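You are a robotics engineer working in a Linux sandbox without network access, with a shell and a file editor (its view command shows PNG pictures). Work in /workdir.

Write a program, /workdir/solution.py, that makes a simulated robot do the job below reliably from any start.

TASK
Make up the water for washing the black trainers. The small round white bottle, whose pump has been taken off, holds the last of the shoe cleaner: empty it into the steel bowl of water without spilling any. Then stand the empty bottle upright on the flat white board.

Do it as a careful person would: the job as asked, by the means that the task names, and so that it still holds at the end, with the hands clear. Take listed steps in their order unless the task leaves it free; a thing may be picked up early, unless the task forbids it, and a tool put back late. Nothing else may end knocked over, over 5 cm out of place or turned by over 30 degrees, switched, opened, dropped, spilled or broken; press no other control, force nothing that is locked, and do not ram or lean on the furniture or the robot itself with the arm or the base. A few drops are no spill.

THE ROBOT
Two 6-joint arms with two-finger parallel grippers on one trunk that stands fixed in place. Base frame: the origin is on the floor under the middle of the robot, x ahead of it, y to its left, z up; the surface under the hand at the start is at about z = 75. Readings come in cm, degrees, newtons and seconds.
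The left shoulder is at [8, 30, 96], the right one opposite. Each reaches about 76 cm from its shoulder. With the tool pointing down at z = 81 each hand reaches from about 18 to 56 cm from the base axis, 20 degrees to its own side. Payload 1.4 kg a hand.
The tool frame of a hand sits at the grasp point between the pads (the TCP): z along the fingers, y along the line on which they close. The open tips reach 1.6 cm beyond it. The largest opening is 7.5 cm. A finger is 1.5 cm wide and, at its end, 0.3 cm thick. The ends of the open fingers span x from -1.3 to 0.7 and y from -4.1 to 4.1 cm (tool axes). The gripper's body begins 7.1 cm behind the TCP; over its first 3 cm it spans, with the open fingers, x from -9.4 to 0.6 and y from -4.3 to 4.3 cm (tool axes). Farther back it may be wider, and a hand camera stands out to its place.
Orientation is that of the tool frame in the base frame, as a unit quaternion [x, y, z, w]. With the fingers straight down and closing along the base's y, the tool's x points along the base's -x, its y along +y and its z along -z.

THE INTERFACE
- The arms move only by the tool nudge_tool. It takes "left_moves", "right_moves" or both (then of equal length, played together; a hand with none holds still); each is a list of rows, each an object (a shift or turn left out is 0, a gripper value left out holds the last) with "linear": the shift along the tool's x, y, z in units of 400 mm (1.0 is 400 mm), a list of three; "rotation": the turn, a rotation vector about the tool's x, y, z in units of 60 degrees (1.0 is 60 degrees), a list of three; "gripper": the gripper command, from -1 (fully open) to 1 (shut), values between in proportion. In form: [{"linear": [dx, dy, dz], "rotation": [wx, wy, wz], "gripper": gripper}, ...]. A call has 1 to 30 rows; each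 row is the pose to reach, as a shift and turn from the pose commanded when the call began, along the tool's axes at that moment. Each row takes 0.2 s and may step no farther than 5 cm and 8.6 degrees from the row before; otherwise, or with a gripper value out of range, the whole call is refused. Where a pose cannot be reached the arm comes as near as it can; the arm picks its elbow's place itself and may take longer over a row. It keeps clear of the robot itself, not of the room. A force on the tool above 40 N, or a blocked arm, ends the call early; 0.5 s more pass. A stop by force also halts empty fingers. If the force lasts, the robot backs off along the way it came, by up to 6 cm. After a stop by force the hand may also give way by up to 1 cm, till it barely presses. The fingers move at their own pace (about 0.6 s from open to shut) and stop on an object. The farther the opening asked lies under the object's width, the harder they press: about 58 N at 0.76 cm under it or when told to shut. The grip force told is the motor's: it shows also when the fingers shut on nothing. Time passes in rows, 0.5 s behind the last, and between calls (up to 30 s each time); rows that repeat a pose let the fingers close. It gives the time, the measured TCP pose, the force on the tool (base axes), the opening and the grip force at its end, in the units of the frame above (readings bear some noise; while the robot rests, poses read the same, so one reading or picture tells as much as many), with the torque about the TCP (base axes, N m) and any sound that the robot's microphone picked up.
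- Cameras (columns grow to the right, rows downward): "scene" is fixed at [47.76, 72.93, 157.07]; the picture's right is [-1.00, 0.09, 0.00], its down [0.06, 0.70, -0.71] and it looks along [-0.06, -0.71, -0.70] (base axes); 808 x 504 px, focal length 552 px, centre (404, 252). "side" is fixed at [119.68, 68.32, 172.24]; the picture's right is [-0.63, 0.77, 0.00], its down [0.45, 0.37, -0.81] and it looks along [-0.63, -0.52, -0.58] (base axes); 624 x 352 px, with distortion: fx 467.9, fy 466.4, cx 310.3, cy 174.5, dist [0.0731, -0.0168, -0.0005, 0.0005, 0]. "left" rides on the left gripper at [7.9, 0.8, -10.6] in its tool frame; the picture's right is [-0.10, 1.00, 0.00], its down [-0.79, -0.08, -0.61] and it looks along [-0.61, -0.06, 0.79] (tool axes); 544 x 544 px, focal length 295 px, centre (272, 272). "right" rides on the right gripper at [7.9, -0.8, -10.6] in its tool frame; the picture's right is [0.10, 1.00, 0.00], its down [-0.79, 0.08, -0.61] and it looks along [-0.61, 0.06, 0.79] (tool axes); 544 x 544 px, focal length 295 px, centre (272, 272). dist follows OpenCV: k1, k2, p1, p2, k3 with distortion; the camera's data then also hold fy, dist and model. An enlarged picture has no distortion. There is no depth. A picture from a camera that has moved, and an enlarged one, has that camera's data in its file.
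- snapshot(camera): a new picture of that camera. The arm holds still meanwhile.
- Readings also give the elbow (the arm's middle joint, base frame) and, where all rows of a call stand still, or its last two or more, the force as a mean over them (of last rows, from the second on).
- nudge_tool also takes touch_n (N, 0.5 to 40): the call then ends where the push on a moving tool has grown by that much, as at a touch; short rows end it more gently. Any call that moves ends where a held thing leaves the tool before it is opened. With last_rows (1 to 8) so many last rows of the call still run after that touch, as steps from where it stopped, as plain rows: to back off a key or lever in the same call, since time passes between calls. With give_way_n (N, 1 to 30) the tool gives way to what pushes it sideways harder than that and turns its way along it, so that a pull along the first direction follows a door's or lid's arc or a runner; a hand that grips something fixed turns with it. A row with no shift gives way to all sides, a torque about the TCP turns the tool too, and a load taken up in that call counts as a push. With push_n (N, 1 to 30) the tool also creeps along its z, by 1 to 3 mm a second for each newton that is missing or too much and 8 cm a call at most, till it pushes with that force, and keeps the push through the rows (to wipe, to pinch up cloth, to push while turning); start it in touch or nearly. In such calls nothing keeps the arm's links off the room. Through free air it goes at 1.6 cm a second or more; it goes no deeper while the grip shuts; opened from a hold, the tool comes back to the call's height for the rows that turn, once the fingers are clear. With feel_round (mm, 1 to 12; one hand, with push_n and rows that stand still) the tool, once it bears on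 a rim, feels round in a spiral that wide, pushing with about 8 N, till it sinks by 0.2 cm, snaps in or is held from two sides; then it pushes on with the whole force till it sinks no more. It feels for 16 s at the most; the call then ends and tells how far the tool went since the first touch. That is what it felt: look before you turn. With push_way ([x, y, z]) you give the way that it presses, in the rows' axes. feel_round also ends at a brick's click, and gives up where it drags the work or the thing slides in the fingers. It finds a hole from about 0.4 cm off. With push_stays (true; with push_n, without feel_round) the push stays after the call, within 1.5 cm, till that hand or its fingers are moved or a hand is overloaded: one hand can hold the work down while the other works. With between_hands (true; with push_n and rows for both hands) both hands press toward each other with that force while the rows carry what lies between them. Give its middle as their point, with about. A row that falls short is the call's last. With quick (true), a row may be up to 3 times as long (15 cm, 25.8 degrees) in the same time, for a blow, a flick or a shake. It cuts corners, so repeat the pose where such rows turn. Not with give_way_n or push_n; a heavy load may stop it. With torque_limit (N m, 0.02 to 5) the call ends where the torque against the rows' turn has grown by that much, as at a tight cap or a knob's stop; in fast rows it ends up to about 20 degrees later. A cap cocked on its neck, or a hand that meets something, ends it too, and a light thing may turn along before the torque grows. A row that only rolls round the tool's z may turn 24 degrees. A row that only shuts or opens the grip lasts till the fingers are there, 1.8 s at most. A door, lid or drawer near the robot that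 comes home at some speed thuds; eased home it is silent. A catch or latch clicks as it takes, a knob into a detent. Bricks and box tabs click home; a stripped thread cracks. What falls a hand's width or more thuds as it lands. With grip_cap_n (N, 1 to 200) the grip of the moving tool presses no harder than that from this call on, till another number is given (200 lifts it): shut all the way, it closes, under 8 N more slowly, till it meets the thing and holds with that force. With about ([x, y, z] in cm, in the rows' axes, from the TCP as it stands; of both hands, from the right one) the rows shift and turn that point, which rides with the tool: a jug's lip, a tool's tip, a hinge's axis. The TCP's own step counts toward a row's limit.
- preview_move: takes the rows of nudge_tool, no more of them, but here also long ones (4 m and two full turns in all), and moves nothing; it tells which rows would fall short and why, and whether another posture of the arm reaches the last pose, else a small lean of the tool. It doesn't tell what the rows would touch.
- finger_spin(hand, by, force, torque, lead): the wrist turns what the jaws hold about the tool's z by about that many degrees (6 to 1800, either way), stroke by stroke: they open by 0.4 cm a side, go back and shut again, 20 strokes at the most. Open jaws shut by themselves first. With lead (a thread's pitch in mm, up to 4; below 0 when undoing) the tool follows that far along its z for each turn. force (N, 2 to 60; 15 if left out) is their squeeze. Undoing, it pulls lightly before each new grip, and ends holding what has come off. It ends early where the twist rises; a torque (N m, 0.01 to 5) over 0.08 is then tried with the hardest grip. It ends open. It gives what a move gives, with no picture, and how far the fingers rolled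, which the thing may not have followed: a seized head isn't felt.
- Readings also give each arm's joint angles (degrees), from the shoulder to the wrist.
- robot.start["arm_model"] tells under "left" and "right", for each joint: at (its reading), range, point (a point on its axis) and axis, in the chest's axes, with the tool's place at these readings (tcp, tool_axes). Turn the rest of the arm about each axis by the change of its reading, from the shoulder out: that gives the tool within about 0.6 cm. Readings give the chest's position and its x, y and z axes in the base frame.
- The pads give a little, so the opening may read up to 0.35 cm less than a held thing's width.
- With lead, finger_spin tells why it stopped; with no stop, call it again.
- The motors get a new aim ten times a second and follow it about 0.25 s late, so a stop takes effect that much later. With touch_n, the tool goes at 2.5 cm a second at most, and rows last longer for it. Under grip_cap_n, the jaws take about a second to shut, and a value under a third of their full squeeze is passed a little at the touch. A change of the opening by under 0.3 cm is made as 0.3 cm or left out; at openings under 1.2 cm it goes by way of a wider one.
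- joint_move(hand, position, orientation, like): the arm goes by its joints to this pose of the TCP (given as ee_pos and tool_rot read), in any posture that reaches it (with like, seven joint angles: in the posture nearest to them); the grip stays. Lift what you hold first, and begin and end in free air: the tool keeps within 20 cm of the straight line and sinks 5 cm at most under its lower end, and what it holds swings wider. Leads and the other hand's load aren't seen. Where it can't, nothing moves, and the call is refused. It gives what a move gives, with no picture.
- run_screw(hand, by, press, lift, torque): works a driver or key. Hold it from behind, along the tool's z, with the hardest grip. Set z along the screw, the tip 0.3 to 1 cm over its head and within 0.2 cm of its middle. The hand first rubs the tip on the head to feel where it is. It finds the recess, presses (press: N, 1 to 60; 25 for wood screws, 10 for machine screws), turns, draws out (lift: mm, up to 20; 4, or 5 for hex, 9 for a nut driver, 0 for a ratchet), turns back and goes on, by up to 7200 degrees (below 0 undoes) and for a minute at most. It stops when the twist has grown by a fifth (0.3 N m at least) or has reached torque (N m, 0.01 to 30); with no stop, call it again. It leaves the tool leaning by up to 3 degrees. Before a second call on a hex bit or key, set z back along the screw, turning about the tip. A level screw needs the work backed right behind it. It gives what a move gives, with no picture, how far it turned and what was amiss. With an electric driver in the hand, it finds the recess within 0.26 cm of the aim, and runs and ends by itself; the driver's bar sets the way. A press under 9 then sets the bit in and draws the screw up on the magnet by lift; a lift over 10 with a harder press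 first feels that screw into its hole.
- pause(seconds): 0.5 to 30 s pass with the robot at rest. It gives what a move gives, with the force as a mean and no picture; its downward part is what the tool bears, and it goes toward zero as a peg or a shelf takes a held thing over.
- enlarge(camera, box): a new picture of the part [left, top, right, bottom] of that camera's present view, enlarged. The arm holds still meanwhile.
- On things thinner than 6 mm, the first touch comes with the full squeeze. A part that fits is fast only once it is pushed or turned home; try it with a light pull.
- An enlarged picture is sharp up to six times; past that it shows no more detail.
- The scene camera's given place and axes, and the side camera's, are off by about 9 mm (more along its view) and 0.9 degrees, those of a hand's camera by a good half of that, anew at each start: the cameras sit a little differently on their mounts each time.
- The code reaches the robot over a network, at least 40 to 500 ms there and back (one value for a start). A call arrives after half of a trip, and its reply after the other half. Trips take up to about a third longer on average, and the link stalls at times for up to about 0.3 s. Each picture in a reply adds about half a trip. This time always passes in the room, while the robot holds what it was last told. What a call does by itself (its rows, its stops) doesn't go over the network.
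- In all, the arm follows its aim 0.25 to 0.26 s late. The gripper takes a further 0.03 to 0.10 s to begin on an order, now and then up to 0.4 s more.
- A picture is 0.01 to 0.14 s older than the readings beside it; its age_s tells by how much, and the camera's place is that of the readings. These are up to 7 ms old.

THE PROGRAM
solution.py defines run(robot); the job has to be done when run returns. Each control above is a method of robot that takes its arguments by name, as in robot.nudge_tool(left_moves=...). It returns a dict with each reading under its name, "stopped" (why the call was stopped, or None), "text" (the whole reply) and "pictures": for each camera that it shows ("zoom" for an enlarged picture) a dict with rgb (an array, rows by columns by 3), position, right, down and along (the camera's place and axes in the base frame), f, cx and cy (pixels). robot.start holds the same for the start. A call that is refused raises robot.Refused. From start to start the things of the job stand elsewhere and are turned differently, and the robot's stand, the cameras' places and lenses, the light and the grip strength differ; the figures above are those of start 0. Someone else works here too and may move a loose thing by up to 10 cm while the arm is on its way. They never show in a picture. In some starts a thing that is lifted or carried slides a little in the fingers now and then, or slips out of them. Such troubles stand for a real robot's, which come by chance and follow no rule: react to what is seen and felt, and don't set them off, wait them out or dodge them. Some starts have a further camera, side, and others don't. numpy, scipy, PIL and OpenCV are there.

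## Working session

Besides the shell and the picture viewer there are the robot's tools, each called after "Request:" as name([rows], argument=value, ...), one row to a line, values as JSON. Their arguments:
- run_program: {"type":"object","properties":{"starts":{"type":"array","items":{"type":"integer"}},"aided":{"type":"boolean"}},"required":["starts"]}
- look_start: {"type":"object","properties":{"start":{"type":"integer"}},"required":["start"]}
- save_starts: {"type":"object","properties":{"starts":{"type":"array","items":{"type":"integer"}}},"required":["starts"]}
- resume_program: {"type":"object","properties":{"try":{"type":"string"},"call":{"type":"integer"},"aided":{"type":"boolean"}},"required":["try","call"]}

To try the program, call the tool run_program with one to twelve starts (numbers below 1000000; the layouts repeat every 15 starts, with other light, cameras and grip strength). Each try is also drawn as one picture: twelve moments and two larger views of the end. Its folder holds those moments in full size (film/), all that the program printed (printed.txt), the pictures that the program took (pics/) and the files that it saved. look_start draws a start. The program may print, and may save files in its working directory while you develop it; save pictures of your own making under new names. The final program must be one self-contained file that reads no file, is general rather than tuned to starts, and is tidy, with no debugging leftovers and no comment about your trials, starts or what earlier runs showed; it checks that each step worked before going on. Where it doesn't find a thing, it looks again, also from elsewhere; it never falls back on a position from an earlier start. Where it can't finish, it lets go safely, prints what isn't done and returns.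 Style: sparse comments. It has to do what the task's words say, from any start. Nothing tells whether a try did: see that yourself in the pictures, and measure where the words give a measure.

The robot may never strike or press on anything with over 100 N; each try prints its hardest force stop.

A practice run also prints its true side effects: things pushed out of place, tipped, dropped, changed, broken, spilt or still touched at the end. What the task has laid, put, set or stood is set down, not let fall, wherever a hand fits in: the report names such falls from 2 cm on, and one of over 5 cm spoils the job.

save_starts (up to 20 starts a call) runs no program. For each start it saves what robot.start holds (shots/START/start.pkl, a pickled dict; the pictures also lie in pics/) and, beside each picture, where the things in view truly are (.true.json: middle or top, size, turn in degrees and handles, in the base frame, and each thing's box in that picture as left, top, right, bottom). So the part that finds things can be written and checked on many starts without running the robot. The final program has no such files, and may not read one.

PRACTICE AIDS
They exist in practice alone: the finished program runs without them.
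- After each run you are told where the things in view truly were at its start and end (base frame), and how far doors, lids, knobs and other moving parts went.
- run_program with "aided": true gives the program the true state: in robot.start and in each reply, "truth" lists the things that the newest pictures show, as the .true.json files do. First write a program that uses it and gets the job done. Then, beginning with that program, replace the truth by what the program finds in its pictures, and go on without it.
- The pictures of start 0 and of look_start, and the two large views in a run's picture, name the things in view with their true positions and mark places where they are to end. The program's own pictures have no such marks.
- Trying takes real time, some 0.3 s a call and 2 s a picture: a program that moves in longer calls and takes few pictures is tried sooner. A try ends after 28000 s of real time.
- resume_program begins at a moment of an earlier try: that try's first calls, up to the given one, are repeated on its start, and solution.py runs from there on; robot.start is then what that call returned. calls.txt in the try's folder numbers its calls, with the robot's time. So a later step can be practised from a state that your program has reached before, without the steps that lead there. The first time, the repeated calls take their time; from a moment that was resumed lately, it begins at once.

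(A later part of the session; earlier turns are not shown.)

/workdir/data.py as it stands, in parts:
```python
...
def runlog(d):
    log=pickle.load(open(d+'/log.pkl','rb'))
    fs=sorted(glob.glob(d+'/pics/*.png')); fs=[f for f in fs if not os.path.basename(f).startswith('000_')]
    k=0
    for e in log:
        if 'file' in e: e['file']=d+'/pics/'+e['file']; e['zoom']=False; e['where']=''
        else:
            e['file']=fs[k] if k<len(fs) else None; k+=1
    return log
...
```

Request:
run_program(starts=[5000,5001,5002,5003,5004,5005,5006,5007,5008,5009,5010,5011])

```text
start 5000: the program ran to its end; ended at 113 s after 52 calls; force stops 0; side effects: none; picture: runs/018_start5000/film.png
truly, at the start (base frame, cm): foam cleaner bottle middle [48.1, -26.7, 81.2], turned -15.0 degrees; steel bowl middle [68.7, -4.4, 79.8], turned 90.0 degrees; white shelf board middle [38.3, 4.7, 76.1], turned 70.0 degrees; pump collar middle [48.1, -38.0, 78.4], turned 142.0 degrees; foam cleaner pump middle [56.2, -36.8, 76.3], slid to -0.0 (shut 0.0, open 1.3); stiff nylon shoe brush middle [67.5, -30.8, 76.8], turned 99.0 degrees; horsehair shoe brush middle [67.1, -37.6, 77.2], turned 99.0 degrees; narrow detail brush middle [68.2, -22.7, 75.5], turned 107.0 degrees; red sole brush middle [67.6, 10.9, 77.0], turned 78.0 degrees; laptop lid middle [72.8, 36.8, 86.6], turned to 111.0 degrees (shut 0.0, open 111.0); tongue of the black left trainer middle [69.8, -48.1, 83.8], turned to -0.0 degrees (shut 0.0, open 50.0); black left trainer middle [69.6, -47.9, 81.1], turned 98.0 degrees; laptop esc key middle [76.9, 22.0, 76.5], slid to -0.0 (shut 0.0, open 0.2); laptop f one key middle [77.4, 23.8, 76.5], slid to -0.0 (shut 0.0, open 0.2);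 laptop grave key middle [78.4, 21.5, 76.5], slid to -0.0 (shut 0.0, open 0.2); laptop one key middle [78.9, 23.4, 76.5], slid to -0.0 (shut 0.0, open 0.2)
truly, at the end (base frame, cm): foam cleaner bottle middle [37.1, 3.4, 83.4], turned 27.0 degrees; steel bowl middle [68.7, -4.4, 79.8], turned 90.0 degrees; white shelf board middle [38.3, 4.7, 76.1], turned 70.0 degrees
truly, parts that move: foam cleaner pump slides from 0 (shut) to 13 (open) mm: -0 at the start, -0 to -0 on the way, -0 at the end; laptop lid turns from 0 (shut) to 111 (open) degrees: 111 at the start, 111 to 111 on the way, 111 at the end; tongue of the black left trainer turns from 0 (shut) to 50 (open) degrees: -0 at the start, -0 to -0 on the way, -0 at the end; laptop esc key slides from 0 (shut) to 2 (open) mm: -0 at the start, -0 to -0 on the way, -0 at the end; laptop f one key slides from 0 (shut) to 2 (open) mm: -0 at the start, -0 to -0 on the way, -0 at the end; laptop grave key slides from 0 (shut) to 2 (open) mm: -0 at the start, -0 to -0 on the way, -0 at the end; laptop one key slides from 0 (shut) to 2 (open) mm: -0 at the start, -0 to -0 on the way, -0 at the end; laptop two key slides from 0 (shut) to 2 (open) mm: -0 at the start, -0 to -0 on the way, -0 at the end
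Done: the cleaner is in the bowl and the bottle stands on the board.

start 5001: the program ran to its end; ended at 113 s after 53 calls; force stops 0; side effects: none; picture: runs/018_start5001/film.png
truly, at the start (base frame, cm): foam cleaner bottle middle [47.8, -19.2, 81.2], turned -165.0 degrees; steel bowl middle [68.7, -9.4, 79.8], turned 90.0 degrees; white shelf board middle [40.3, 3.5, 76.1], turned -103.0 degrees; pump collar middle [48.1, -43.0, 78.4], turned 142.0 degrees; foam cleaner pump middle [56.2, -41.8, 76.3], slid to -0.0 (shut 0.0, open 1.3); narrow detail brush middle [68.2, -27.7, 75.5], turned 107.0 degrees; stiff nylon shoe brush middle [67.5, -35.8, 76.8], turned 99.0 degrees; horsehair shoe brush middle [67.1, -42.6, 77.2], turned 99.0 degrees; laptop lid middle [72.8, 31.8, 86.6], turned to 111.0 degrees (shut 0.0, open 111.0); red sole brush middle [67.6, 5.9, 77.0], turned 78.0 degrees; tongue of the black left trainer middle [69.8, -53.1, 83.8], turned to -0.0 degrees (shut 0.0, open 50.0); black left trainer middle [69.6, -52.9, 81.1], turned 98.0 degrees; laptop f one key middle [77.4, 18.8, 76.5], slid to -0.0 (shut 0.0, open 0.2); laptop one key middle [78.9, 18.4, 76.5], slid to -0.0 (shut 0.0, open 0.2); laptop two key middle [79.4, 20.2, 76.5], slid to -0.0 (shut 0.0, open 0.2); laptop grave key middle [78.4, 16.5, 76.5], slid to -0.0 (shut 0.0, open 0.2)
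truly, at the end (base frame, cm): foam cleaner bottle middle [40.7, 5.1, 83.4], turned -124.0 degrees; steel bowl middle [68.7, -9.4, 79.8], turned 90.0 degrees; white shelf board middle [40.3, 3.5, 76.1], turned -103.0 degrees
truly, parts that move: foam cleaner pump slides from 0 (shut) to 13 (open) mm: -0 at the start, -0 to -0 on the way, -0 at the end; laptop lid turns from 0 (shut) to 111 (open) degrees: 111 at the start, 111 to 111 on the way, 111 at the end; tongue of the black left trainer turns from 0 (shut) to 50 (open) degrees: -0 at the start, -0 to -0 on the way, -0 at the end; laptop f one key slides from 0 (shut) to 2 (open) mm: -0 at the start, -0 to -0 on the way, -0 at the end; laptop one key slides from 0 (shut) to 2 (open) mm: -0 at the start, -0 to -0 on the way, -0 at the end; laptop two key slides from 0 (shut) to 2 (open) mm: -0 at the start, -0 to -0 on the way, -0 at the end; laptop grave key slides from 0 (shut) to 2 (open) mm: -0 at the start, -0 to -0 on the way, -0 at the end; laptop three key slides from 0 (shut) to 2 (open) mm: -0 at the start, -0 to -0 on the way, -0 at the end
Done: the cleaner is in the bowl and the bottle stands on the board.

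start 5002: the program ran to its end; ended at 117 s after 50 calls; force stops 0; side effects: none; picture: runs/018_start5002/film.png
truly, at the start (base frame, cm): foam cleaner bottle middle [40.0, -22.2, 81.2], turned 9.0 degrees; steel bowl middle [68.7, -4.4, 79.8], turned 90.0 degrees; white shelf board middle [39.3, 15.0, 76.1], turned 72.0 degrees; pump collar middle [48.1, -38.0, 78.4], turned 142.0 degrees; foam cleaner pump middle [56.2, -36.8, 76.3], slid to -0.0 (shut 0.0, open 1.3); stiff nylon shoe brush middle [67.5, -30.8, 76.8], turned 99.0 degrees; horsehair shoe brush middle [67.1, -37.6, 77.2], turned 99.0 degrees; narrow detail brush middle [68.2, -22.7, 75.5], turned 107.0 degrees; red sole brush middle [67.6, 10.9, 77.0], turned 78.0 degrees; laptop lid middle [72.8, 36.8, 86.6], turned to 111.0 degrees (shut 0.0, open 111.0); tongue of the black left trainer middle [69.8, -48.1, 83.8], turned to -0.0 degrees (shut 0.0, open 50.0); black left trainer middle [69.6, -47.9, 81.1], turned 98.0 degrees; long-handled scouring brush middle [83.2, 13.8, 76.7], turned 83.0 degrees
truly, at the end (base frame, cm): foam cleaner bottle middle [40.0, 13.5, 83.4], turned 76.0 degrees; steel bowl middle [68.7, -4.4, 79.8], turned 90.0 degrees; white shelf board middle [39.3, 15.0, 76.1], turned 72.0 degrees; pump collar middle [48.1, -38.0, 78.4], turned 142.0 degrees
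truly, parts that move: foam cleaner pump slides from 0 (shut) to 13 (open) mm: -0 at the start, -0 to -0 on the way, -0 at the end; laptop lid turns from 0 (shut) to 111 (open) degrees: 111 at the start, 111 to 111 on the way, 111 at the end; tongue of the black left trainer turns from 0 (shut) to 50 (open) degrees: -0 at the start, -0 to -0 on the way, -0 at the end; tongue of the black right trainer turns from 0 (shut) to 50 (open) degrees: -0 at the start, -0 to -0 on the way, -0 at the end; laptop ctrl key slides from 0 (shut) to 2 (open) mm: -0 at the start, -0 to -0 on the way, -0 at the end; laptop shift key slides from 0 (shut) to 2 (open) mm: -0 at the start, -0 to -0 on the way, -0 at the end; laptop fn key slides from 0 (shut) to 2 (open) mm: -0 at the start, -0 to -0 on the way, -0 at the end; laptop z key slides from 0 (shut) to 2 (open) mm: -0 at the start, -0 to -0 on the way, -0 at the end
Done: the cleaner is in the bowl and the bottle stands on the board.

start 5003: the program ran to its end; ended at 119 s after 52 calls; force stops 0; side effects: none; picture: runs/018_start5003/film.png
truly, at the start (base frame, cm): foam cleaner bottle middle [49.4, -21.4, 81.2], turned 84.0 degrees; steel bowl middle [73.7, -4.4, 79.8], turned 90.0 degrees; white shelf board middle [48.2, 7.1, 76.1], turned 91.0 degrees; pump collar middle [53.1, -38.0, 78.4], turned 142.0 degrees; foam cleaner pump middle [61.2, -36.8, 76.3], slid to -0.0 (shut 0.0, open 1.3); stiff nylon shoe brush middle [72.5, -30.8, 76.8], turned 99.0 degrees; horsehair shoe brush middle [72.1, -37.6, 77.2], turned 99.0 degrees; narrow detail brush middle [73.2, -22.7, 75.5], turned 107.0 degrees; red sole brush middle [72.6, 10.9, 77.0], turned 78.0 degrees; laptop lid middle [77.8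, 36.8, 86.6], turned to 111.0 degrees (shut 0.0, open 111.0); tongue of the black left trainer middle [74.8, -48.1, 83.8], turned to -0.0 degrees (shut 0.0, open 50.0); black left trainer middle [74.6, -47.9, 81.1], turned 98.0 degrees
truly, at the end (base frame, cm): foam cleaner bottle middle [50.2, 4.0, 83.4], turned 128.0 degrees; steel bowl middle [73.7, -4.4, 79.8], turned 90.0 degrees; white shelf board middle [48.2, 7.1, 76.1], turned 91.0 degrees
truly, parts that move: foam cleaner pump slides from 0 (shut) to 13 (open) mm: -0 at the start, -0 to -0 on the way, -0 at the end; laptop lid turns from 0 (shut) to 111 (open) degrees: 111 at the start, 111 to 111 on the way, 111 at the end; tongue of the black left trainer turns from 0 (shut) to 50 (open) degrees: -0 at the start, -0 to -0 on the way, -0 at the end; tongue of the black right trainer turns from 0 (shut) to 50 (open) degrees: -0 at the start, -0 to -0 on the way, -0 at the end; laptop esc key slides from 0 (shut) to 2 (open) mm: -0 at the start, -0 to -0 on the way, -0 at the end; laptop grave key slides from 0 (shut) to 2 (open) mm: -0 at the start, -0 to -0 on the way, -0 at the end; laptop tab key slides from 0 (shut) to 2 (open) mm: -0 at the start, -0 to -0 on the way, -0 at the end; laptop f one key slides from 0 (shut) to 2 (open) mm: -0 at the start, -0 to -0 on the way, -0 at the end
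Done: the cleaner is in the bowl and the bottle stands on the board.

start 5004: the program ran to its end; ended at 186 s after 87 calls; force stops 0; side effects: none; picture: runs/018_start5004/film.png
truly, at the start (base frame, cm): foam cleaner bottle middle [53.0, -17.1, 81.2], turned 39.0 degrees; steel bowl middle [68.7, 0.6, 79.8], turned 90.0 degrees; white shelf board middle [38.4, 29.6, 76.1], turned -79.0 degrees; pump collar middle [48.1, -33.0, 78.4], turned 142.0 degrees; foam cleaner pump middle [56.2, -31.8, 76.3], slid to -0.0 (shut 0.0, open 1.3); horsehair shoe brush middle [67.1, -32.6, 77.2], turned 99.0 degrees; red sole brush middle [67.6, 15.9, 77.0], turned 78.0 degrees; stiff nylon shoe brush middle [67.5, -25.8, 76.8], turned 99.0 degrees; narrow detail brush middle [68.2, -17.7, 75.5], turned 107.0 degrees; tongue of the black left trainer middle [69.8, -43.1, 83.8], turned to -0.0 degrees (shut 0.0, open 50.0); laptop lid middle [72.8, 41.8, 86.6], turned to 111.0 degrees (shut 0.0, open 111.0); black left trainer middle [69.6, -42.9, 81.1], turned 98.0 degrees; long-handled scouring brush middle [83.2, 18.8, 76.7], turned 83.0 degrees; laptop tab key middle [80.4, 26.5, 76.5], slid to -0.0 (shut 0.0, open 0.2); laptop caps key middle [82.4, 26.2, 76.5], slid to -0.0 (shut 0.0, open 0.2)
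truly, at the end (base frame, cm): foam cleaner bottle middle [38.0, 30.7, 83.4], turned 83.0 degrees; steel bowl middle [68.7, 0.6, 79.8], turned 90.0 degrees; white shelf board middle [38.4, 29.6, 76.1], turned -79.0 degrees
truly, parts that move: foam cleaner pump slides from 0 (shut) to 13 (open) mm: -0 at the start, -0 to -0 on the way, -0 at the end; tongue of the black left trainer turns from 0 (shut) to 50 (open) degrees: -0 at the start, -0 to -0 on the way, -0 at the end; laptop lid turns from 0 (shut) to 111 (open) degrees: 111 at the start, 111 to 111 on the way, 111 at the end; laptop tab key slides from 0 (shut) to 2 (open) mm: -0 at the start, -0 to -0 on the way, -0 at the end; laptop caps key slides from 0 (shut) to 2 (open) mm: -0 at the start, -0 to -0 on the way, -0 at the end; tongue of the black right trainer turns from 0 (shut) to 50 (open) degrees: -0 at the start, -0 to -0 on the way, -0 at the end; laptop grave key slides from 0 (shut) to 2 (open) mm: -0 at the start, -0 to -0 on the way, -0 at the end; laptop one key slides from 0 (shut) to 2 (open) mm: -0 at the start, -0 to -0 on the way, -0 at the end
Done: the cleaner is in the bowl and the bottle stands on the board.

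start 5005: the program ran to its end; ended at 107 s after 49 calls; force stops 0; side effects: none; picture: runs/018_start5005/film.png
truly, at the start (base frame, cm): foam cleaner bottle middle [49.5, -29.2, 81.2], turned 62.0 degrees; steel bowl middle [68.7, -4.4, 79.8], turned 90.0 degrees; white shelf board middle [37.1, 10.0, 76.1], turned 101.0 degrees; red sole brush middle [67.6, 10.9, 77.0], turned 78.0 degrees; laptop lid middle [72.8, 36.8, 86.6], turned to 111.0 degrees (shut 0.0, open 111.0); pump collar middle [48.1, -38.0, 78.4], turned 142.0 degrees; foam cleaner pump middle [56.2, -36.8, 76.3], slid to -0.0 (shut 0.0, open 1.3); long-handled scouring brush middle [83.2, 13.8, 76.7], turned 83.0 degrees; laptop tab key middle [80.4, 21.5, 76.5], slid to -0.0 (shut 0.0, open 0.2); laptop e key middle [82.0, 27.4, 76.5], slid to -0.0 (shut 0.0, open 0.2); tongue of the black left trainer middle [69.8, -48.1, 83.8], turned to -0.0 degrees (shut 0.0, open 50.0); laptop r key middle [82.5, 29.2, 76.5], slid to -0.0 (shut 0.0, open 0.2); laptop eight key middle [82.4, 36.1, 76.5], slid to -0.0 (shut 0.0, open 0.2)
truly, at the end (base frame, cm): foam cleaner bottle middle [39.8, 7.2, 83.4], turned 107.0 degrees; steel bowl middle [68.7, -4.4, 79.8], turned 90.0 degrees; white shelf board middle [37.1, 10.0, 76.1], turned 101.0 degrees
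truly, parts that move: laptop lid turns from 0 (shut) to 111 (open) degrees: 111 at the start, 111 to 111 on the way, 111 at the end; foam cleaner pump slides from 0 (shut) to 13 (open) mm: -0 at the start, -0 to -0 on the way, -0 at the end; laptop tab key slides from 0 (shut) to 2 (open) mm: -0 at the start, -0 to -0 on the way, -0 at the end; laptop e key slides from 0 (shut) to 2 (open) mm: -0 at the start, -0 to -0 on the way, -0 at the end; tongue of the black left trainer turns from 0 (shut) to 50 (open) degrees: -0 at the start, -0 to -0 on the way, -0 at the end; laptop r key slides from 0 (shut) to 2 (open) mm: -0 at the start, -0 to -0 on the way, -0 at the end; laptop eight key slides from 0 (shut) to 2 (open) mm: -0 at the start, -0 to -0 on the way, -0 at the end; tongue of the black right trainer turns from 0 (shut) to 50 (open) degrees: -0 at the start, -0 to -0 on the way, -0 at the end
Done: the cleaner is in the bowl and the bottle stands on the board.

start 5006: the program ran to its end; ended at 160 s after 57 calls; force stops 0; side effects: none; picture: runs/018_start5006/film.png
truly, at the start (base frame, cm): foam cleaner bottle middle [54.6, -25.1, 81.2], turned 40.0 degrees; steel bowl middle [73.7, -9.4, 79.8], turned 90.0 degrees; white shelf board middle [49.3, 11.8, 76.1], turned 80.0 degrees; pump collar middle [53.1, -43.0, 78.4], turned 142.0 degrees; foam cleaner pump middle [61.2, -41.8, 76.3], slid to -0.0 (shut 0.0, open 1.3); narrow detail brush middle [73.2, -27.7, 75.5], turned 107.0 degrees; stiff nylon shoe brush middle [72.5, -35.8, 76.8], turned 99.0 degrees; horsehair shoe brush middle [72.1, -42.6, 77.2], turned 99.0 degrees; laptop lid middle [77.8, 31.8, 86.6], turned to 111.0 degrees (shut 0.0, open 111.0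); red sole brush middle [72.6, 5.9, 77.0], turned 78.0 degrees; tongue of the black left trainer middle [74.8, -53.1, 83.8], turned to -0.0 degrees (shut 0.0, open 50.0); black left trainer middle [74.6, -52.9, 81.1], turned 98.0 degrees
truly, at the end (base frame, cm): foam cleaner bottle middle [49.2, 5.6, 83.4], turned 85.0 degrees; steel bowl middle [73.7, -9.4, 79.8], turned 90.0 degrees; white shelf board middle [49.3, 11.8, 76.1], turned 80.0 degrees
truly, parts that move: foam cleaner pump slides from 0 (shut) to 13 (open) mm: -0 at the start, -0 to -0 on the way, -0 at the end; laptop lid turns from 0 (shut) to 111 (open) degrees: 111 at the start, 111 to 111 on the way, 111 at the end; tongue of the black left trainer turns from 0 (shut) to 50 (open) degrees: -0 at the start, -0 to -0 on the way, -0 at the end; tongue of the black right trainer turns from 0 (shut) to 50 (open) degrees: -0 at the start, -0 to -0 on the way, -0 at the end; laptop esc key slides from 0 (shut) to 2 (open) mm: -0 at the start, -0 to -0 on the way, -0 at the end; laptop grave key slides from 0 (shut) to 2 (open) mm: -0 at the start, -0 to -0 on the way, -0 at the end; laptop tab key slides from 0 (shut) to 2 (open) mm: -0 at the start, -0 to -0 on the way, -0 at the end; laptop caps key slides from 0 (shut) to 2 (open) mm: -0 at the start, -0 to -0 on the way, -0 at the end
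Done: the cleaner is in the bowl and the bottle stands on the board.

start 5007: the program ran to its end; ended at 178 s after 86 calls; force stops 0; side effects: none; picture: runs/018_start5007/film.png
truly, at the start (base frame, cm): foam cleaner bottle middle [32.5, -19.6, 81.2], turned 81.0 degrees; steel bowl middle [68.7, -4.4, 79.8], turned 90.0 degrees; white shelf board middle [41.1, 23.9, 76.1], turned -103.0 degrees; pump collar middle [48.1, -38.0, 78.4], turned 142.0 degrees; foam cleaner pump middle [56.2, -36.8, 76.3], slid to -0.0 (shut 0.0, open 1.3); stiff nylon shoe brush middle [67.5, -30.8, 76.8], turned 99.0 degrees; horsehair shoe brush middle [67.1, -37.6, 77.2], turned 99.0 degrees; narrow detail brush middle [68.2, -22.7, 75.5], turned 107.0 degrees; red sole brush middle [67.6, 10.9, 77.0], turned 78.0 degrees; laptop lid middle [72.8, 36.8, 86.6], turned to 111.0 degrees (shut 0.0, open 111.0); tongue of the black left trainer middle [69.8, -48.1, 83.8], turned to -0.0 degrees (shut 0.0, open 50.0); black left trainer middle [69.6, -47.9, 81.1], turned 98.0 degrees; laptop esc key middle [76.9, 22.0, 76.5], slid to -0.0 (shut 0.0, open 0.2); laptop f one key middle [77.4, 23.8, 76.5], slid to -0.0 (shut 0.0, open 0.2); laptop f two key middle [77.9, 25.6, 76.5], slid to -0.0 (shut 0.0, open 0.2); laptop f three key middle [78.4, 27.4, 76.5], slid to -0.0 (shut 0.0, open 0.2)
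truly, at the end (base frame, cm): foam cleaner bottle middle [43.0, 24.0, 83.4], turned 127.0 degrees; steel bowl middle [68.7, -4.4, 79.8], turned 90.0 degrees; white shelf board middle [41.1, 23.9, 76.1], turned -103.0 degrees
truly, parts that move: foam cleaner pump slides from 0 (shut) to 13 (open) mm: -0 at the start, -0 to -0 on the way, -0 at the end; laptop lid turns from 0 (shut) to 111 (open) degrees: 111 at the start, 111 to 111 on the way, 111 at the end; tongue of the black left trainer turns from 0 (shut) to 50 (open) degrees: -0 at the start, -0 to -0 on the way, -0 at the end; laptop esc key slides from 0 (shut) to 2 (open) mm: -0 at the start, -0 to -0 on the way, -0 at the end; laptop f one key slides from 0 (shut) to 2 (open) mm: -0 at the start, -0 to -0 on the way, -0 at the end; laptop f two key slides from 0 (shut) to 2 (open) mm: -0 at the start, -0 to -0 on the way, -0 at the end; laptop f three key slides from 0 (shut) to 2 (open) mm: -0 at the start, -0 to -0 on the way, -0 at the end; laptop f four key slides from 0 (shut) to 2 (open) mm: -0 at the start, -0 to -0 on the way, -0 at the end
Done: the cleaner is in the bowl and the bottle stands on the board.

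start 5008: the program ran to its end; ended at 137 s after 62 calls; force stops 0; side effects: none; picture: runs/018_start5008/film.png
truly, at the start (base frame, cm): foam cleaner bottle middle [47.7, -28.2, 81.2], turned -157.0 degrees; steel bowl middle [68.7, -4.4, 79.8], turned 90.0 degrees; white shelf board middle [38.1, 9.7, 76.1], turned -78.0 degrees; pump collar middle [48.1, -38.0, 78.4], turned 142.0 degrees; foam cleaner pump middle [56.2, -36.8, 76.3], slid to -0.0 (shut 0.0, open 1.3); stiff nylon shoe brush middle [67.5, -30.8, 76.8], turned 99.0 degrees; horsehair shoe brush middle [67.1, -37.6, 77.2], turned 99.0 degrees; narrow detail brush middle [68.2, -22.7, 75.5], turned 107.0 degrees; red sole brush middle [67.6, 10.9, 77.0], turned 78.0 degrees; laptop lid middle [72.8, 36.8, 86.6], turned to 111.0 degrees (shut 0.0, open 111.0); tongue of the black left trainer middle [69.8, -48.1, 83.8], turned to -0.0 degrees (shut 0.0, open 50.0); black left trainer middle [69.6, -47.9, 81.1], turned 98.0 degrees; laptop esc key middle [76.9, 22.0, 76.5], slid to -0.0 (shut 0.0, open 0.2); laptop f one key middle [77.4, 23.8, 76.5], slid to -0.0 (shut 0.0, open 0.2); laptop f two key middle [77.9, 25.6, 76.5], slid to -0.0 (shut 0.0, open 0.2); laptop f three key middle [78.4, 27.4, 76.5], slid to -0.0 (shut 0.0, open 0.2)
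truly, at the end (base frame, cm): foam cleaner bottle middle [37.2, 11.3, 83.4], turned -94.0 degrees; steel bowl middle [68.7, -4.4, 79.8], turned 90.0 degrees; white shelf board middle [38.1, 9.7, 76.1], turned -78.0 degrees
truly, parts that move: foam cleaner pump slides from 0 (shut) to 13 (open) mm: -0 at the start, -0 to -0 on the way, -0 at the end; laptop lid turns from 0 (shut) to 111 (open) degrees: 111 at the start, 111 to 111 on the way, 111 at the end; tongue of the black left trainer turns from 0 (shut) to 50 (open) degrees: -0 at the start, -0 to -0 on the way, -0 at the end; laptop esc key slides from 0 (shut) to 2 (open) mm: -0 at the start, -0 to -0 on the way, -0 at the end; laptop f one key slides from 0 (shut) to 2 (open) mm: -0 at the start, -0 to -0 on the way, -0 at the end; laptop f two key slides from 0 (shut) to 2 (open) mm: -0 at the start, -0 to -0 on the way, -0 at the end; laptop f three key slides from 0 (shut) to 2 (open) mm: -0 at the start, -0 to -0 on the way, -0 at the end; laptop f four key slides from 0 (shut) to 2 (open) mm: -0 at the start, -0 to -0 on the way, -0 at the end
Done: the cleaner is in the bowl and the bottle stands on the board.

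start 5009: the program ran to its end; ended at 108 s after 51 calls; force stops 0; side effects: none; picture: runs/018_start5009/film.png
truly, at the start (base frame, cm): foam cleaner bottle middle [39.5, -11.9, 81.2], turned 146.0 degrees; steel bowl middle [68.7, 0.6, 79.8], turned 90.0 degrees; white shelf board middle [44.5, 24.8, 76.1], turned 91.0 degrees; pump collar middle [48.1, -33.0, 78.4], turned 142.0 degrees; foam cleaner pump middle [56.2, -31.8, 76.3], slid to -0.0 (shut 0.0, open 1.3); horsehair shoe brush middle [67.1, -32.6, 77.2], turned 99.0 degrees; red sole brush middle [67.6, 15.9, 77.0], turned 78.0 degrees; stiff nylon shoe brush middle [67.5, -25.8, 76.8], turned 99.0 degrees; narrow detail brush middle [68.2, -17.7, 75.5], turned 107.0 degrees; tongue of the black left trainer middle [69.8, -43.1, 83.8], turned to -0.0 degrees (shut 0.0, open 50.0); laptop lid middle [72.8, 41.8, 86.6], turned to 111.0 degrees (shut 0.0, open 111.0); black left trainer middle [69.6, -42.9, 81.1], turned 98.0 degrees; laptop esc key middle [76.9, 27.0, 76.5], slid to -0.0 (shut 0.0, open 0.2); laptop f one key middle [77.4, 28.8, 76.5], slid to -0.0 (shut 0.0, open 0.2); laptop f two key middle [77.9, 30.6, 76.5], slid to -0.0 (shut 0.0, open 0.2); long-handled scouring brush middle [83.2, 18.8, 76.7], turned 83.0 degrees
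truly, at the end (base frame, cm): foam cleaner bottle middle [45.2, 26.1, 83.4], turned -179.0 degrees; steel bowl middle [68.7, 0.6, 79.8], turned 90.0 degrees; white shelf board middle [44.5, 24.8, 76.1], turned 91.0 degrees
truly, parts that move: foam cleaner pump slides from 0 (shut) to 13 (open) mm: -0 at the start, -0 to -0 on the way, -0 at the end; tongue of the black left trainer turns from 0 (shut) to 50 (open) degrees: -0 at the start, -0 to -0 on the way, -0 at the end; laptop lid turns from 0 (shut) to 111 (open) degrees: 111 at the start, 111 to 111 on the way, 111 at the end; laptop esc key slides from 0 (shut) to 2 (open) mm: -0 at the start, -0 to -0 on the way, -0 at the end; laptop f one key slides from 0 (shut) to 2 (open) mm: -0 at the start, -0 to -0 on the way, -0 at the end; laptop f two key slides from 0 (shut) to 2 (open) mm: -0 at the start, -0 to -0 on the way, -0 at the end; laptop f three key slides from 0 (shut) to 2 (open) mm: -0 at the start, -0 to -0 on the way, -0 at the end; laptop grave key slides from 0 (shut) to 2 (open) mm: -0 at the start, -0 to -0 on the way, -0 at the end
Done: the cleaner is in the bowl and the bottle stands on the board.

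start 5010: the program ran to its end; ended at 109 s after 47 calls; force stops 0; side effects: none; picture: runs/018_start5010/film.png
truly, at the start (base frame, cm): foam cleaner bottle middle [31.7, -21.3, 81.2], turned 50.0 degrees; steel bowl middle [63.7, -4.4, 79.8], turned 90.0 degrees; white shelf board middle [34.9, 25.9, 76.1], turned -171.0 degrees; pump collar middle [43.1, -38.0, 78.4], turned 142.0 degrees; foam cleaner pump middle [51.2, -36.8, 76.3], slid to -0.0 (shut 0.0, open 1.3); stiff nylon shoe brush middle [62.5, -30.8, 76.8], turned 99.0 degrees; horsehair shoe brush middle [62.1, -37.6, 77.2], turned 99.0 degrees; narrow detail brush middle [63.2, -22.7, 75.5], turned 107.0 degrees; red sole brush middle [62.6, 10.9, 77.0], turned 78.0 degrees; laptop lid middle [67.8, 36.8, 86.6], turned to 111.0 degrees (shut 0.0, open 111.0); tongue of the black left trainer middle [64.8, -48.1, 83.8], turned to -0.0 degrees (shut 0.0, open 50.0); black left trainer middle [64.6, -47.9, 81.1], turned 98.0 degrees; laptop esc key middle [71.9, 22.0, 76.5], slid to -0.0 (shut 0.0, open 0.2); laptop f one key middle [72.4, 23.8, 76.5], slid to -0.0 (shut 0.0, open 0.2); laptop f two key middle [72.9, 25.6, 76.5], slid to -0.0 (shut 0.0, open 0.2); laptop f three key middle [73.4, 27.4, 76.5], slid to -0.0 (shut 0.0, open 0.2)
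truly, at the end (base frame, cm): foam cleaner bottle middle [35.8, 26.6, 83.4], turned 72.0 degrees; steel bowl middle [63.7, -4.4, 79.8], turned 90.0 degrees; white shelf board middle [34.9, 25.9, 76.1], turned -171.0 degrees; pump collar middle [43.1, -38.0, 78.4], turned 142.0 degrees
truly, parts that move: foam cleaner pump slides from 0 (shut) to 13 (open) mm: -0 at the start, -0 to -0 on the way, -0 at the end; laptop lid turns from 0 (shut) to 111 (open) degrees: 111 at the start, 111 to 111 on the way, 111 at the end; tongue of the black left trainer turns from 0 (shut) to 50 (open) degrees: -0 at the start, -0 to -0 on the way, -0 at the end; laptop esc key slides from 0 (shut) to 2 (open) mm: -0 at the start, -0 to -0 on the way, -0 at the end; laptop f one key slides from 0 (shut) to 2 (open) mm: -0 at the start, -0 to -0 on the way, -0 at the end; laptop f two key slides from 0 (shut) to 2 (open) mm: -0 at the start, -0 to -0 on the way, -0 at the end; laptop f three key slides from 0 (shut) to 2 (open) mm: -0 at the start, -0 to -0 on the way, -0 at the end; laptop f four key slides from 0 (shut) to 2 (open) mm: -0 at the start, -0 to -0 on the way, -0 at the end
Done: the cleaner is in the bowl and the bottle stands on the board.

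start 5011: the program ran to its end; ended at 113 s after 52 calls; force stops 0; side effects: none; picture: runs/018_start5011/film.png
truly, at the start (base frame, cm): foam cleaner bottle middle [44.7, -31.1, 81.2], turned 9.0 degrees; steel bowl middle [68.7, -4.4, 79.8], turned 90.0 degrees; white shelf board middle [39.4, 3.1, 76.1], turned 68.0 degrees; pump collar middle [48.0, -34.0, 78.4], turned -107.0 degrees; foam cleaner pump middle [56.3, -34.9, 76.7], slid to -0.0 (shut 0.0, open 1.3); stiff nylon shoe brush middle [67.5, -30.8, 76.8], turned 99.0 degrees; horsehair shoe brush middle [67.1, -37.6, 77.2], turned 99.0 degrees; narrow detail brush middle [68.2, -22.7, 75.5], turned 107.0 degrees; red sole brush middle [67.6, 10.9, 77.0], turned 78.0 degrees; laptop lid middle [72.8, 36.8, 86.6], turned to 111.0 degrees (shut 0.0, open 111.0); tongue of the black left trainer middle [69.8, -48.1, 83.8], turned to -0.0 degrees (shut 0.0, open 50.0); black left trainer middle [69.6, -47.9, 81.1], turned 98.0 degrees; laptop grave key middle [78.4, 21.5, 76.5], slid to -0.0 (shut 0.0, open 0.2); laptop one key middle [78.9, 23.4, 76.5], slid to -0.0 (shut 0.0, open 0.2); laptop two key middle [79.4, 25.2, 76.5], slid to -0.0 (shut 0.0, open 0.2); long-handled scouring brush middle [83.2, 13.8, 76.7], turned 83.0 degrees
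truly, at the end (base frame, cm): foam cleaner bottle middle [41.1, 3.8, 83.4], turned 71.0 degrees; steel bowl middle [68.7, -4.4, 79.8], turned 90.0 degrees; white shelf board middle [39.4, 3.1, 76.1], turned 68.0 degrees
truly, parts that move: foam cleaner pump slides from 0 (shut) to 13 (open) mm: -0 at the start, -0 to -0 on the way, -0 at the end; laptop lid turns from 0 (shut) to 111 (open) degrees: 111 at the start, 111 to 111 on the way, 111 at the end; tongue of the black left trainer turns from 0 (shut) to 50 (open) degrees: -0 at the start, -0 to -0 on the way, -0 at the end; laptop grave key slides from 0 (shut) to 2 (open) mm: -0 at the start, -0 to -0 on the way, -0 at the end; laptop one key slides from 0 (shut) to 2 (open) mm: -0 at the start, -0 to -0 on the way, -0 at the end; laptop two key slides from 0 (shut) to 2 (open) mm: -0 at the start, -0 to -0 on the way, -0 at the end; laptop three key slides from 0 (shut) to 2 (open) mm: -0 at the start, -0 to -0 on the way, -0 at the end; tongue of the black right trainer turns from 0 (shut) to 50 (open) degrees: -0 at the start, -0 to -0 on the way, -0 at the end
Done: the cleaner is in the bowl and the bottle stands on the board.
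```

```bash
cd /workdir && cat > v3.py <<'E'
import glob,sys,cv2,numpy as np,os
cells=[]
for d in sorted(glob.glob(f'runs/{sys.argv[1]}_*')):
    fs=[f for f in sorted(glob.glob(d+'/pics/*.png')) if not os.path.basename(f).startswith('000')]
    hand=[f for f in fs if 'zoom' not in f]
    k=next(i for i in range(3,len(fs)) if 'zoom' in fs[i] and 'zoom' not in fs[i-1] and 'zoom' not in fs[i-2] and 'zoom' not in fs[i-3] and sum('zoom' in f for f in fs[:i])<=2 and i>4)
    pair=[]
    for f in (fs[k-1],hand[-1]):
        im=cv2.imread(f); h=im.shape[0]; c=im[int(h*.25):int(h*.75),int(h*.25):int(h*.75)]
        pair.append(cv2.resize(c,(210,210)))
    p=np.hstack(pair); cv2.putText(p,d[-4:],(4,18),0,.6,(0,255,255),2); cells.append(p)
while len(cells)%3: cells.append(cells[0]*0)
cv2.imwrite('v/m.png',np.vstack([np.hstack(cells[i:i+3]) for i in range(0,len(cells),3)]))
E
python v3.py 018
```

```text
(no output)
```

View /workdir/v/m.png

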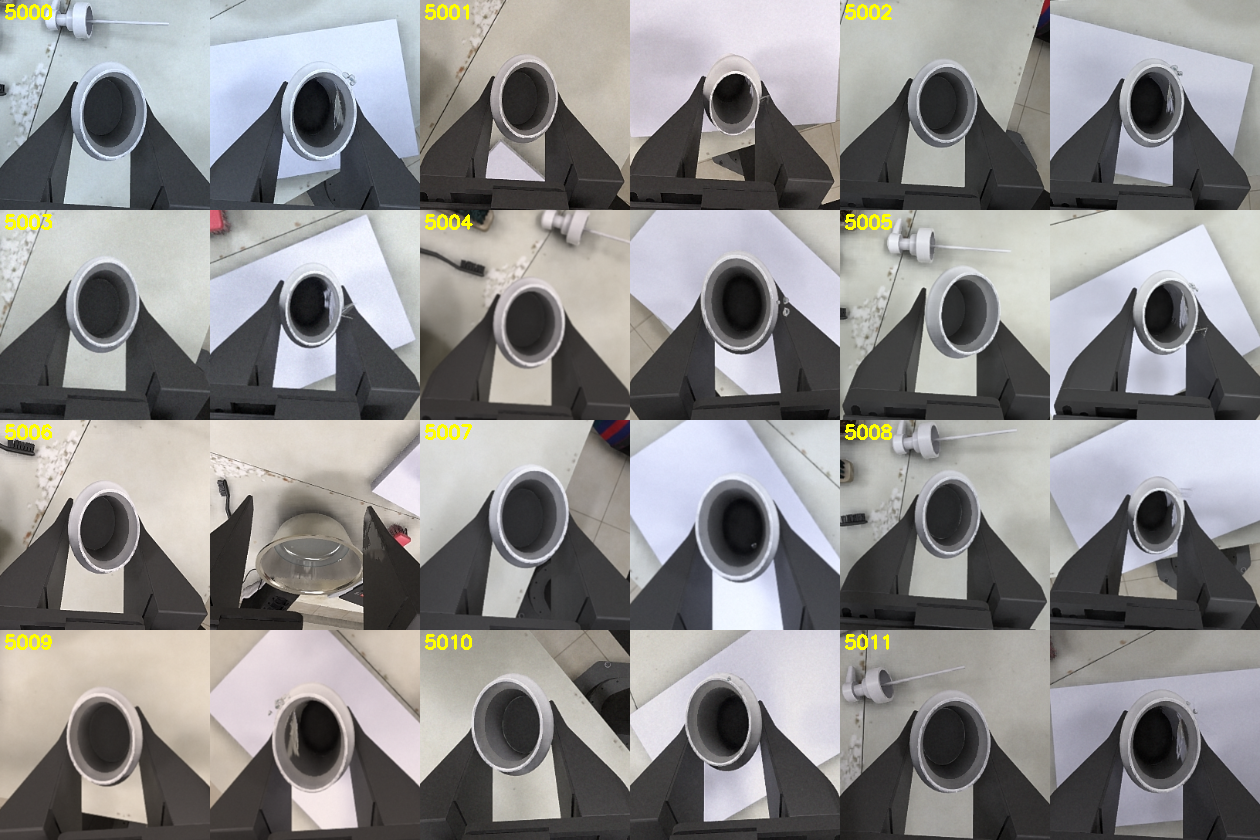

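View /workdir/runs/018_start5006/film.png

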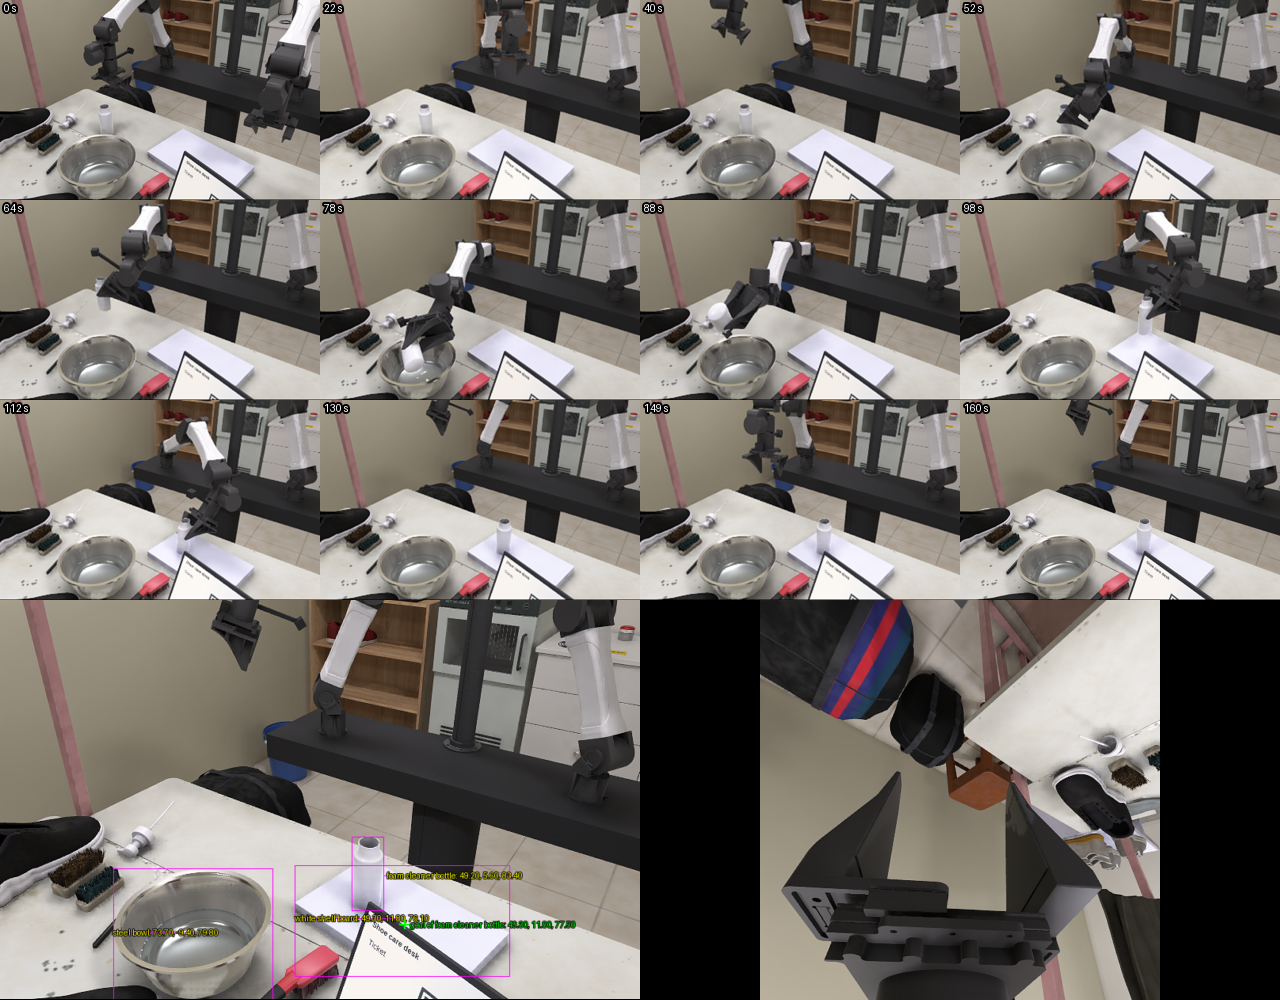

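```bash
cd /workdir && ls runs/018_start5006/pics/*.png | tr '\n' ' ' | sed 's#runs/018_start5006/pics/##g'; python - <<'E'
import glob,cv2,numpy as np,os
fs=[f for f in sorted(glob.glob('/workdir/runs/018_start5006/pics/*right.png'))]
ims=[]
for f in fs[-6:]:
    im=cv2.imread(f); im=cv2.resize(im[100:460,92:452],(420,420)); cv2.putText(im,os.path.basename(f),(4,18),0,.6,(0,255,255),2); ims.append(im)
cv2.imwrite('/workdir/v/m.png',np.vstack([np.hstack(ims[:3]),np.hstack(ims[3:])]))
E
```

```text
000_left.png 000_right.png 000_scene.png 000_side.png 006_zoom.png 007_zoom.png 010_right.png 016_right.png 020_right.png 022_right.png 027_right.png 034_right.png 037_zoom.png 038_zoom.png 039_right.png 048_right.png 050_zoom.png 051_zoom.png 068_zoom.png 069_zoom.png 072_right.png 075_right.png 
```

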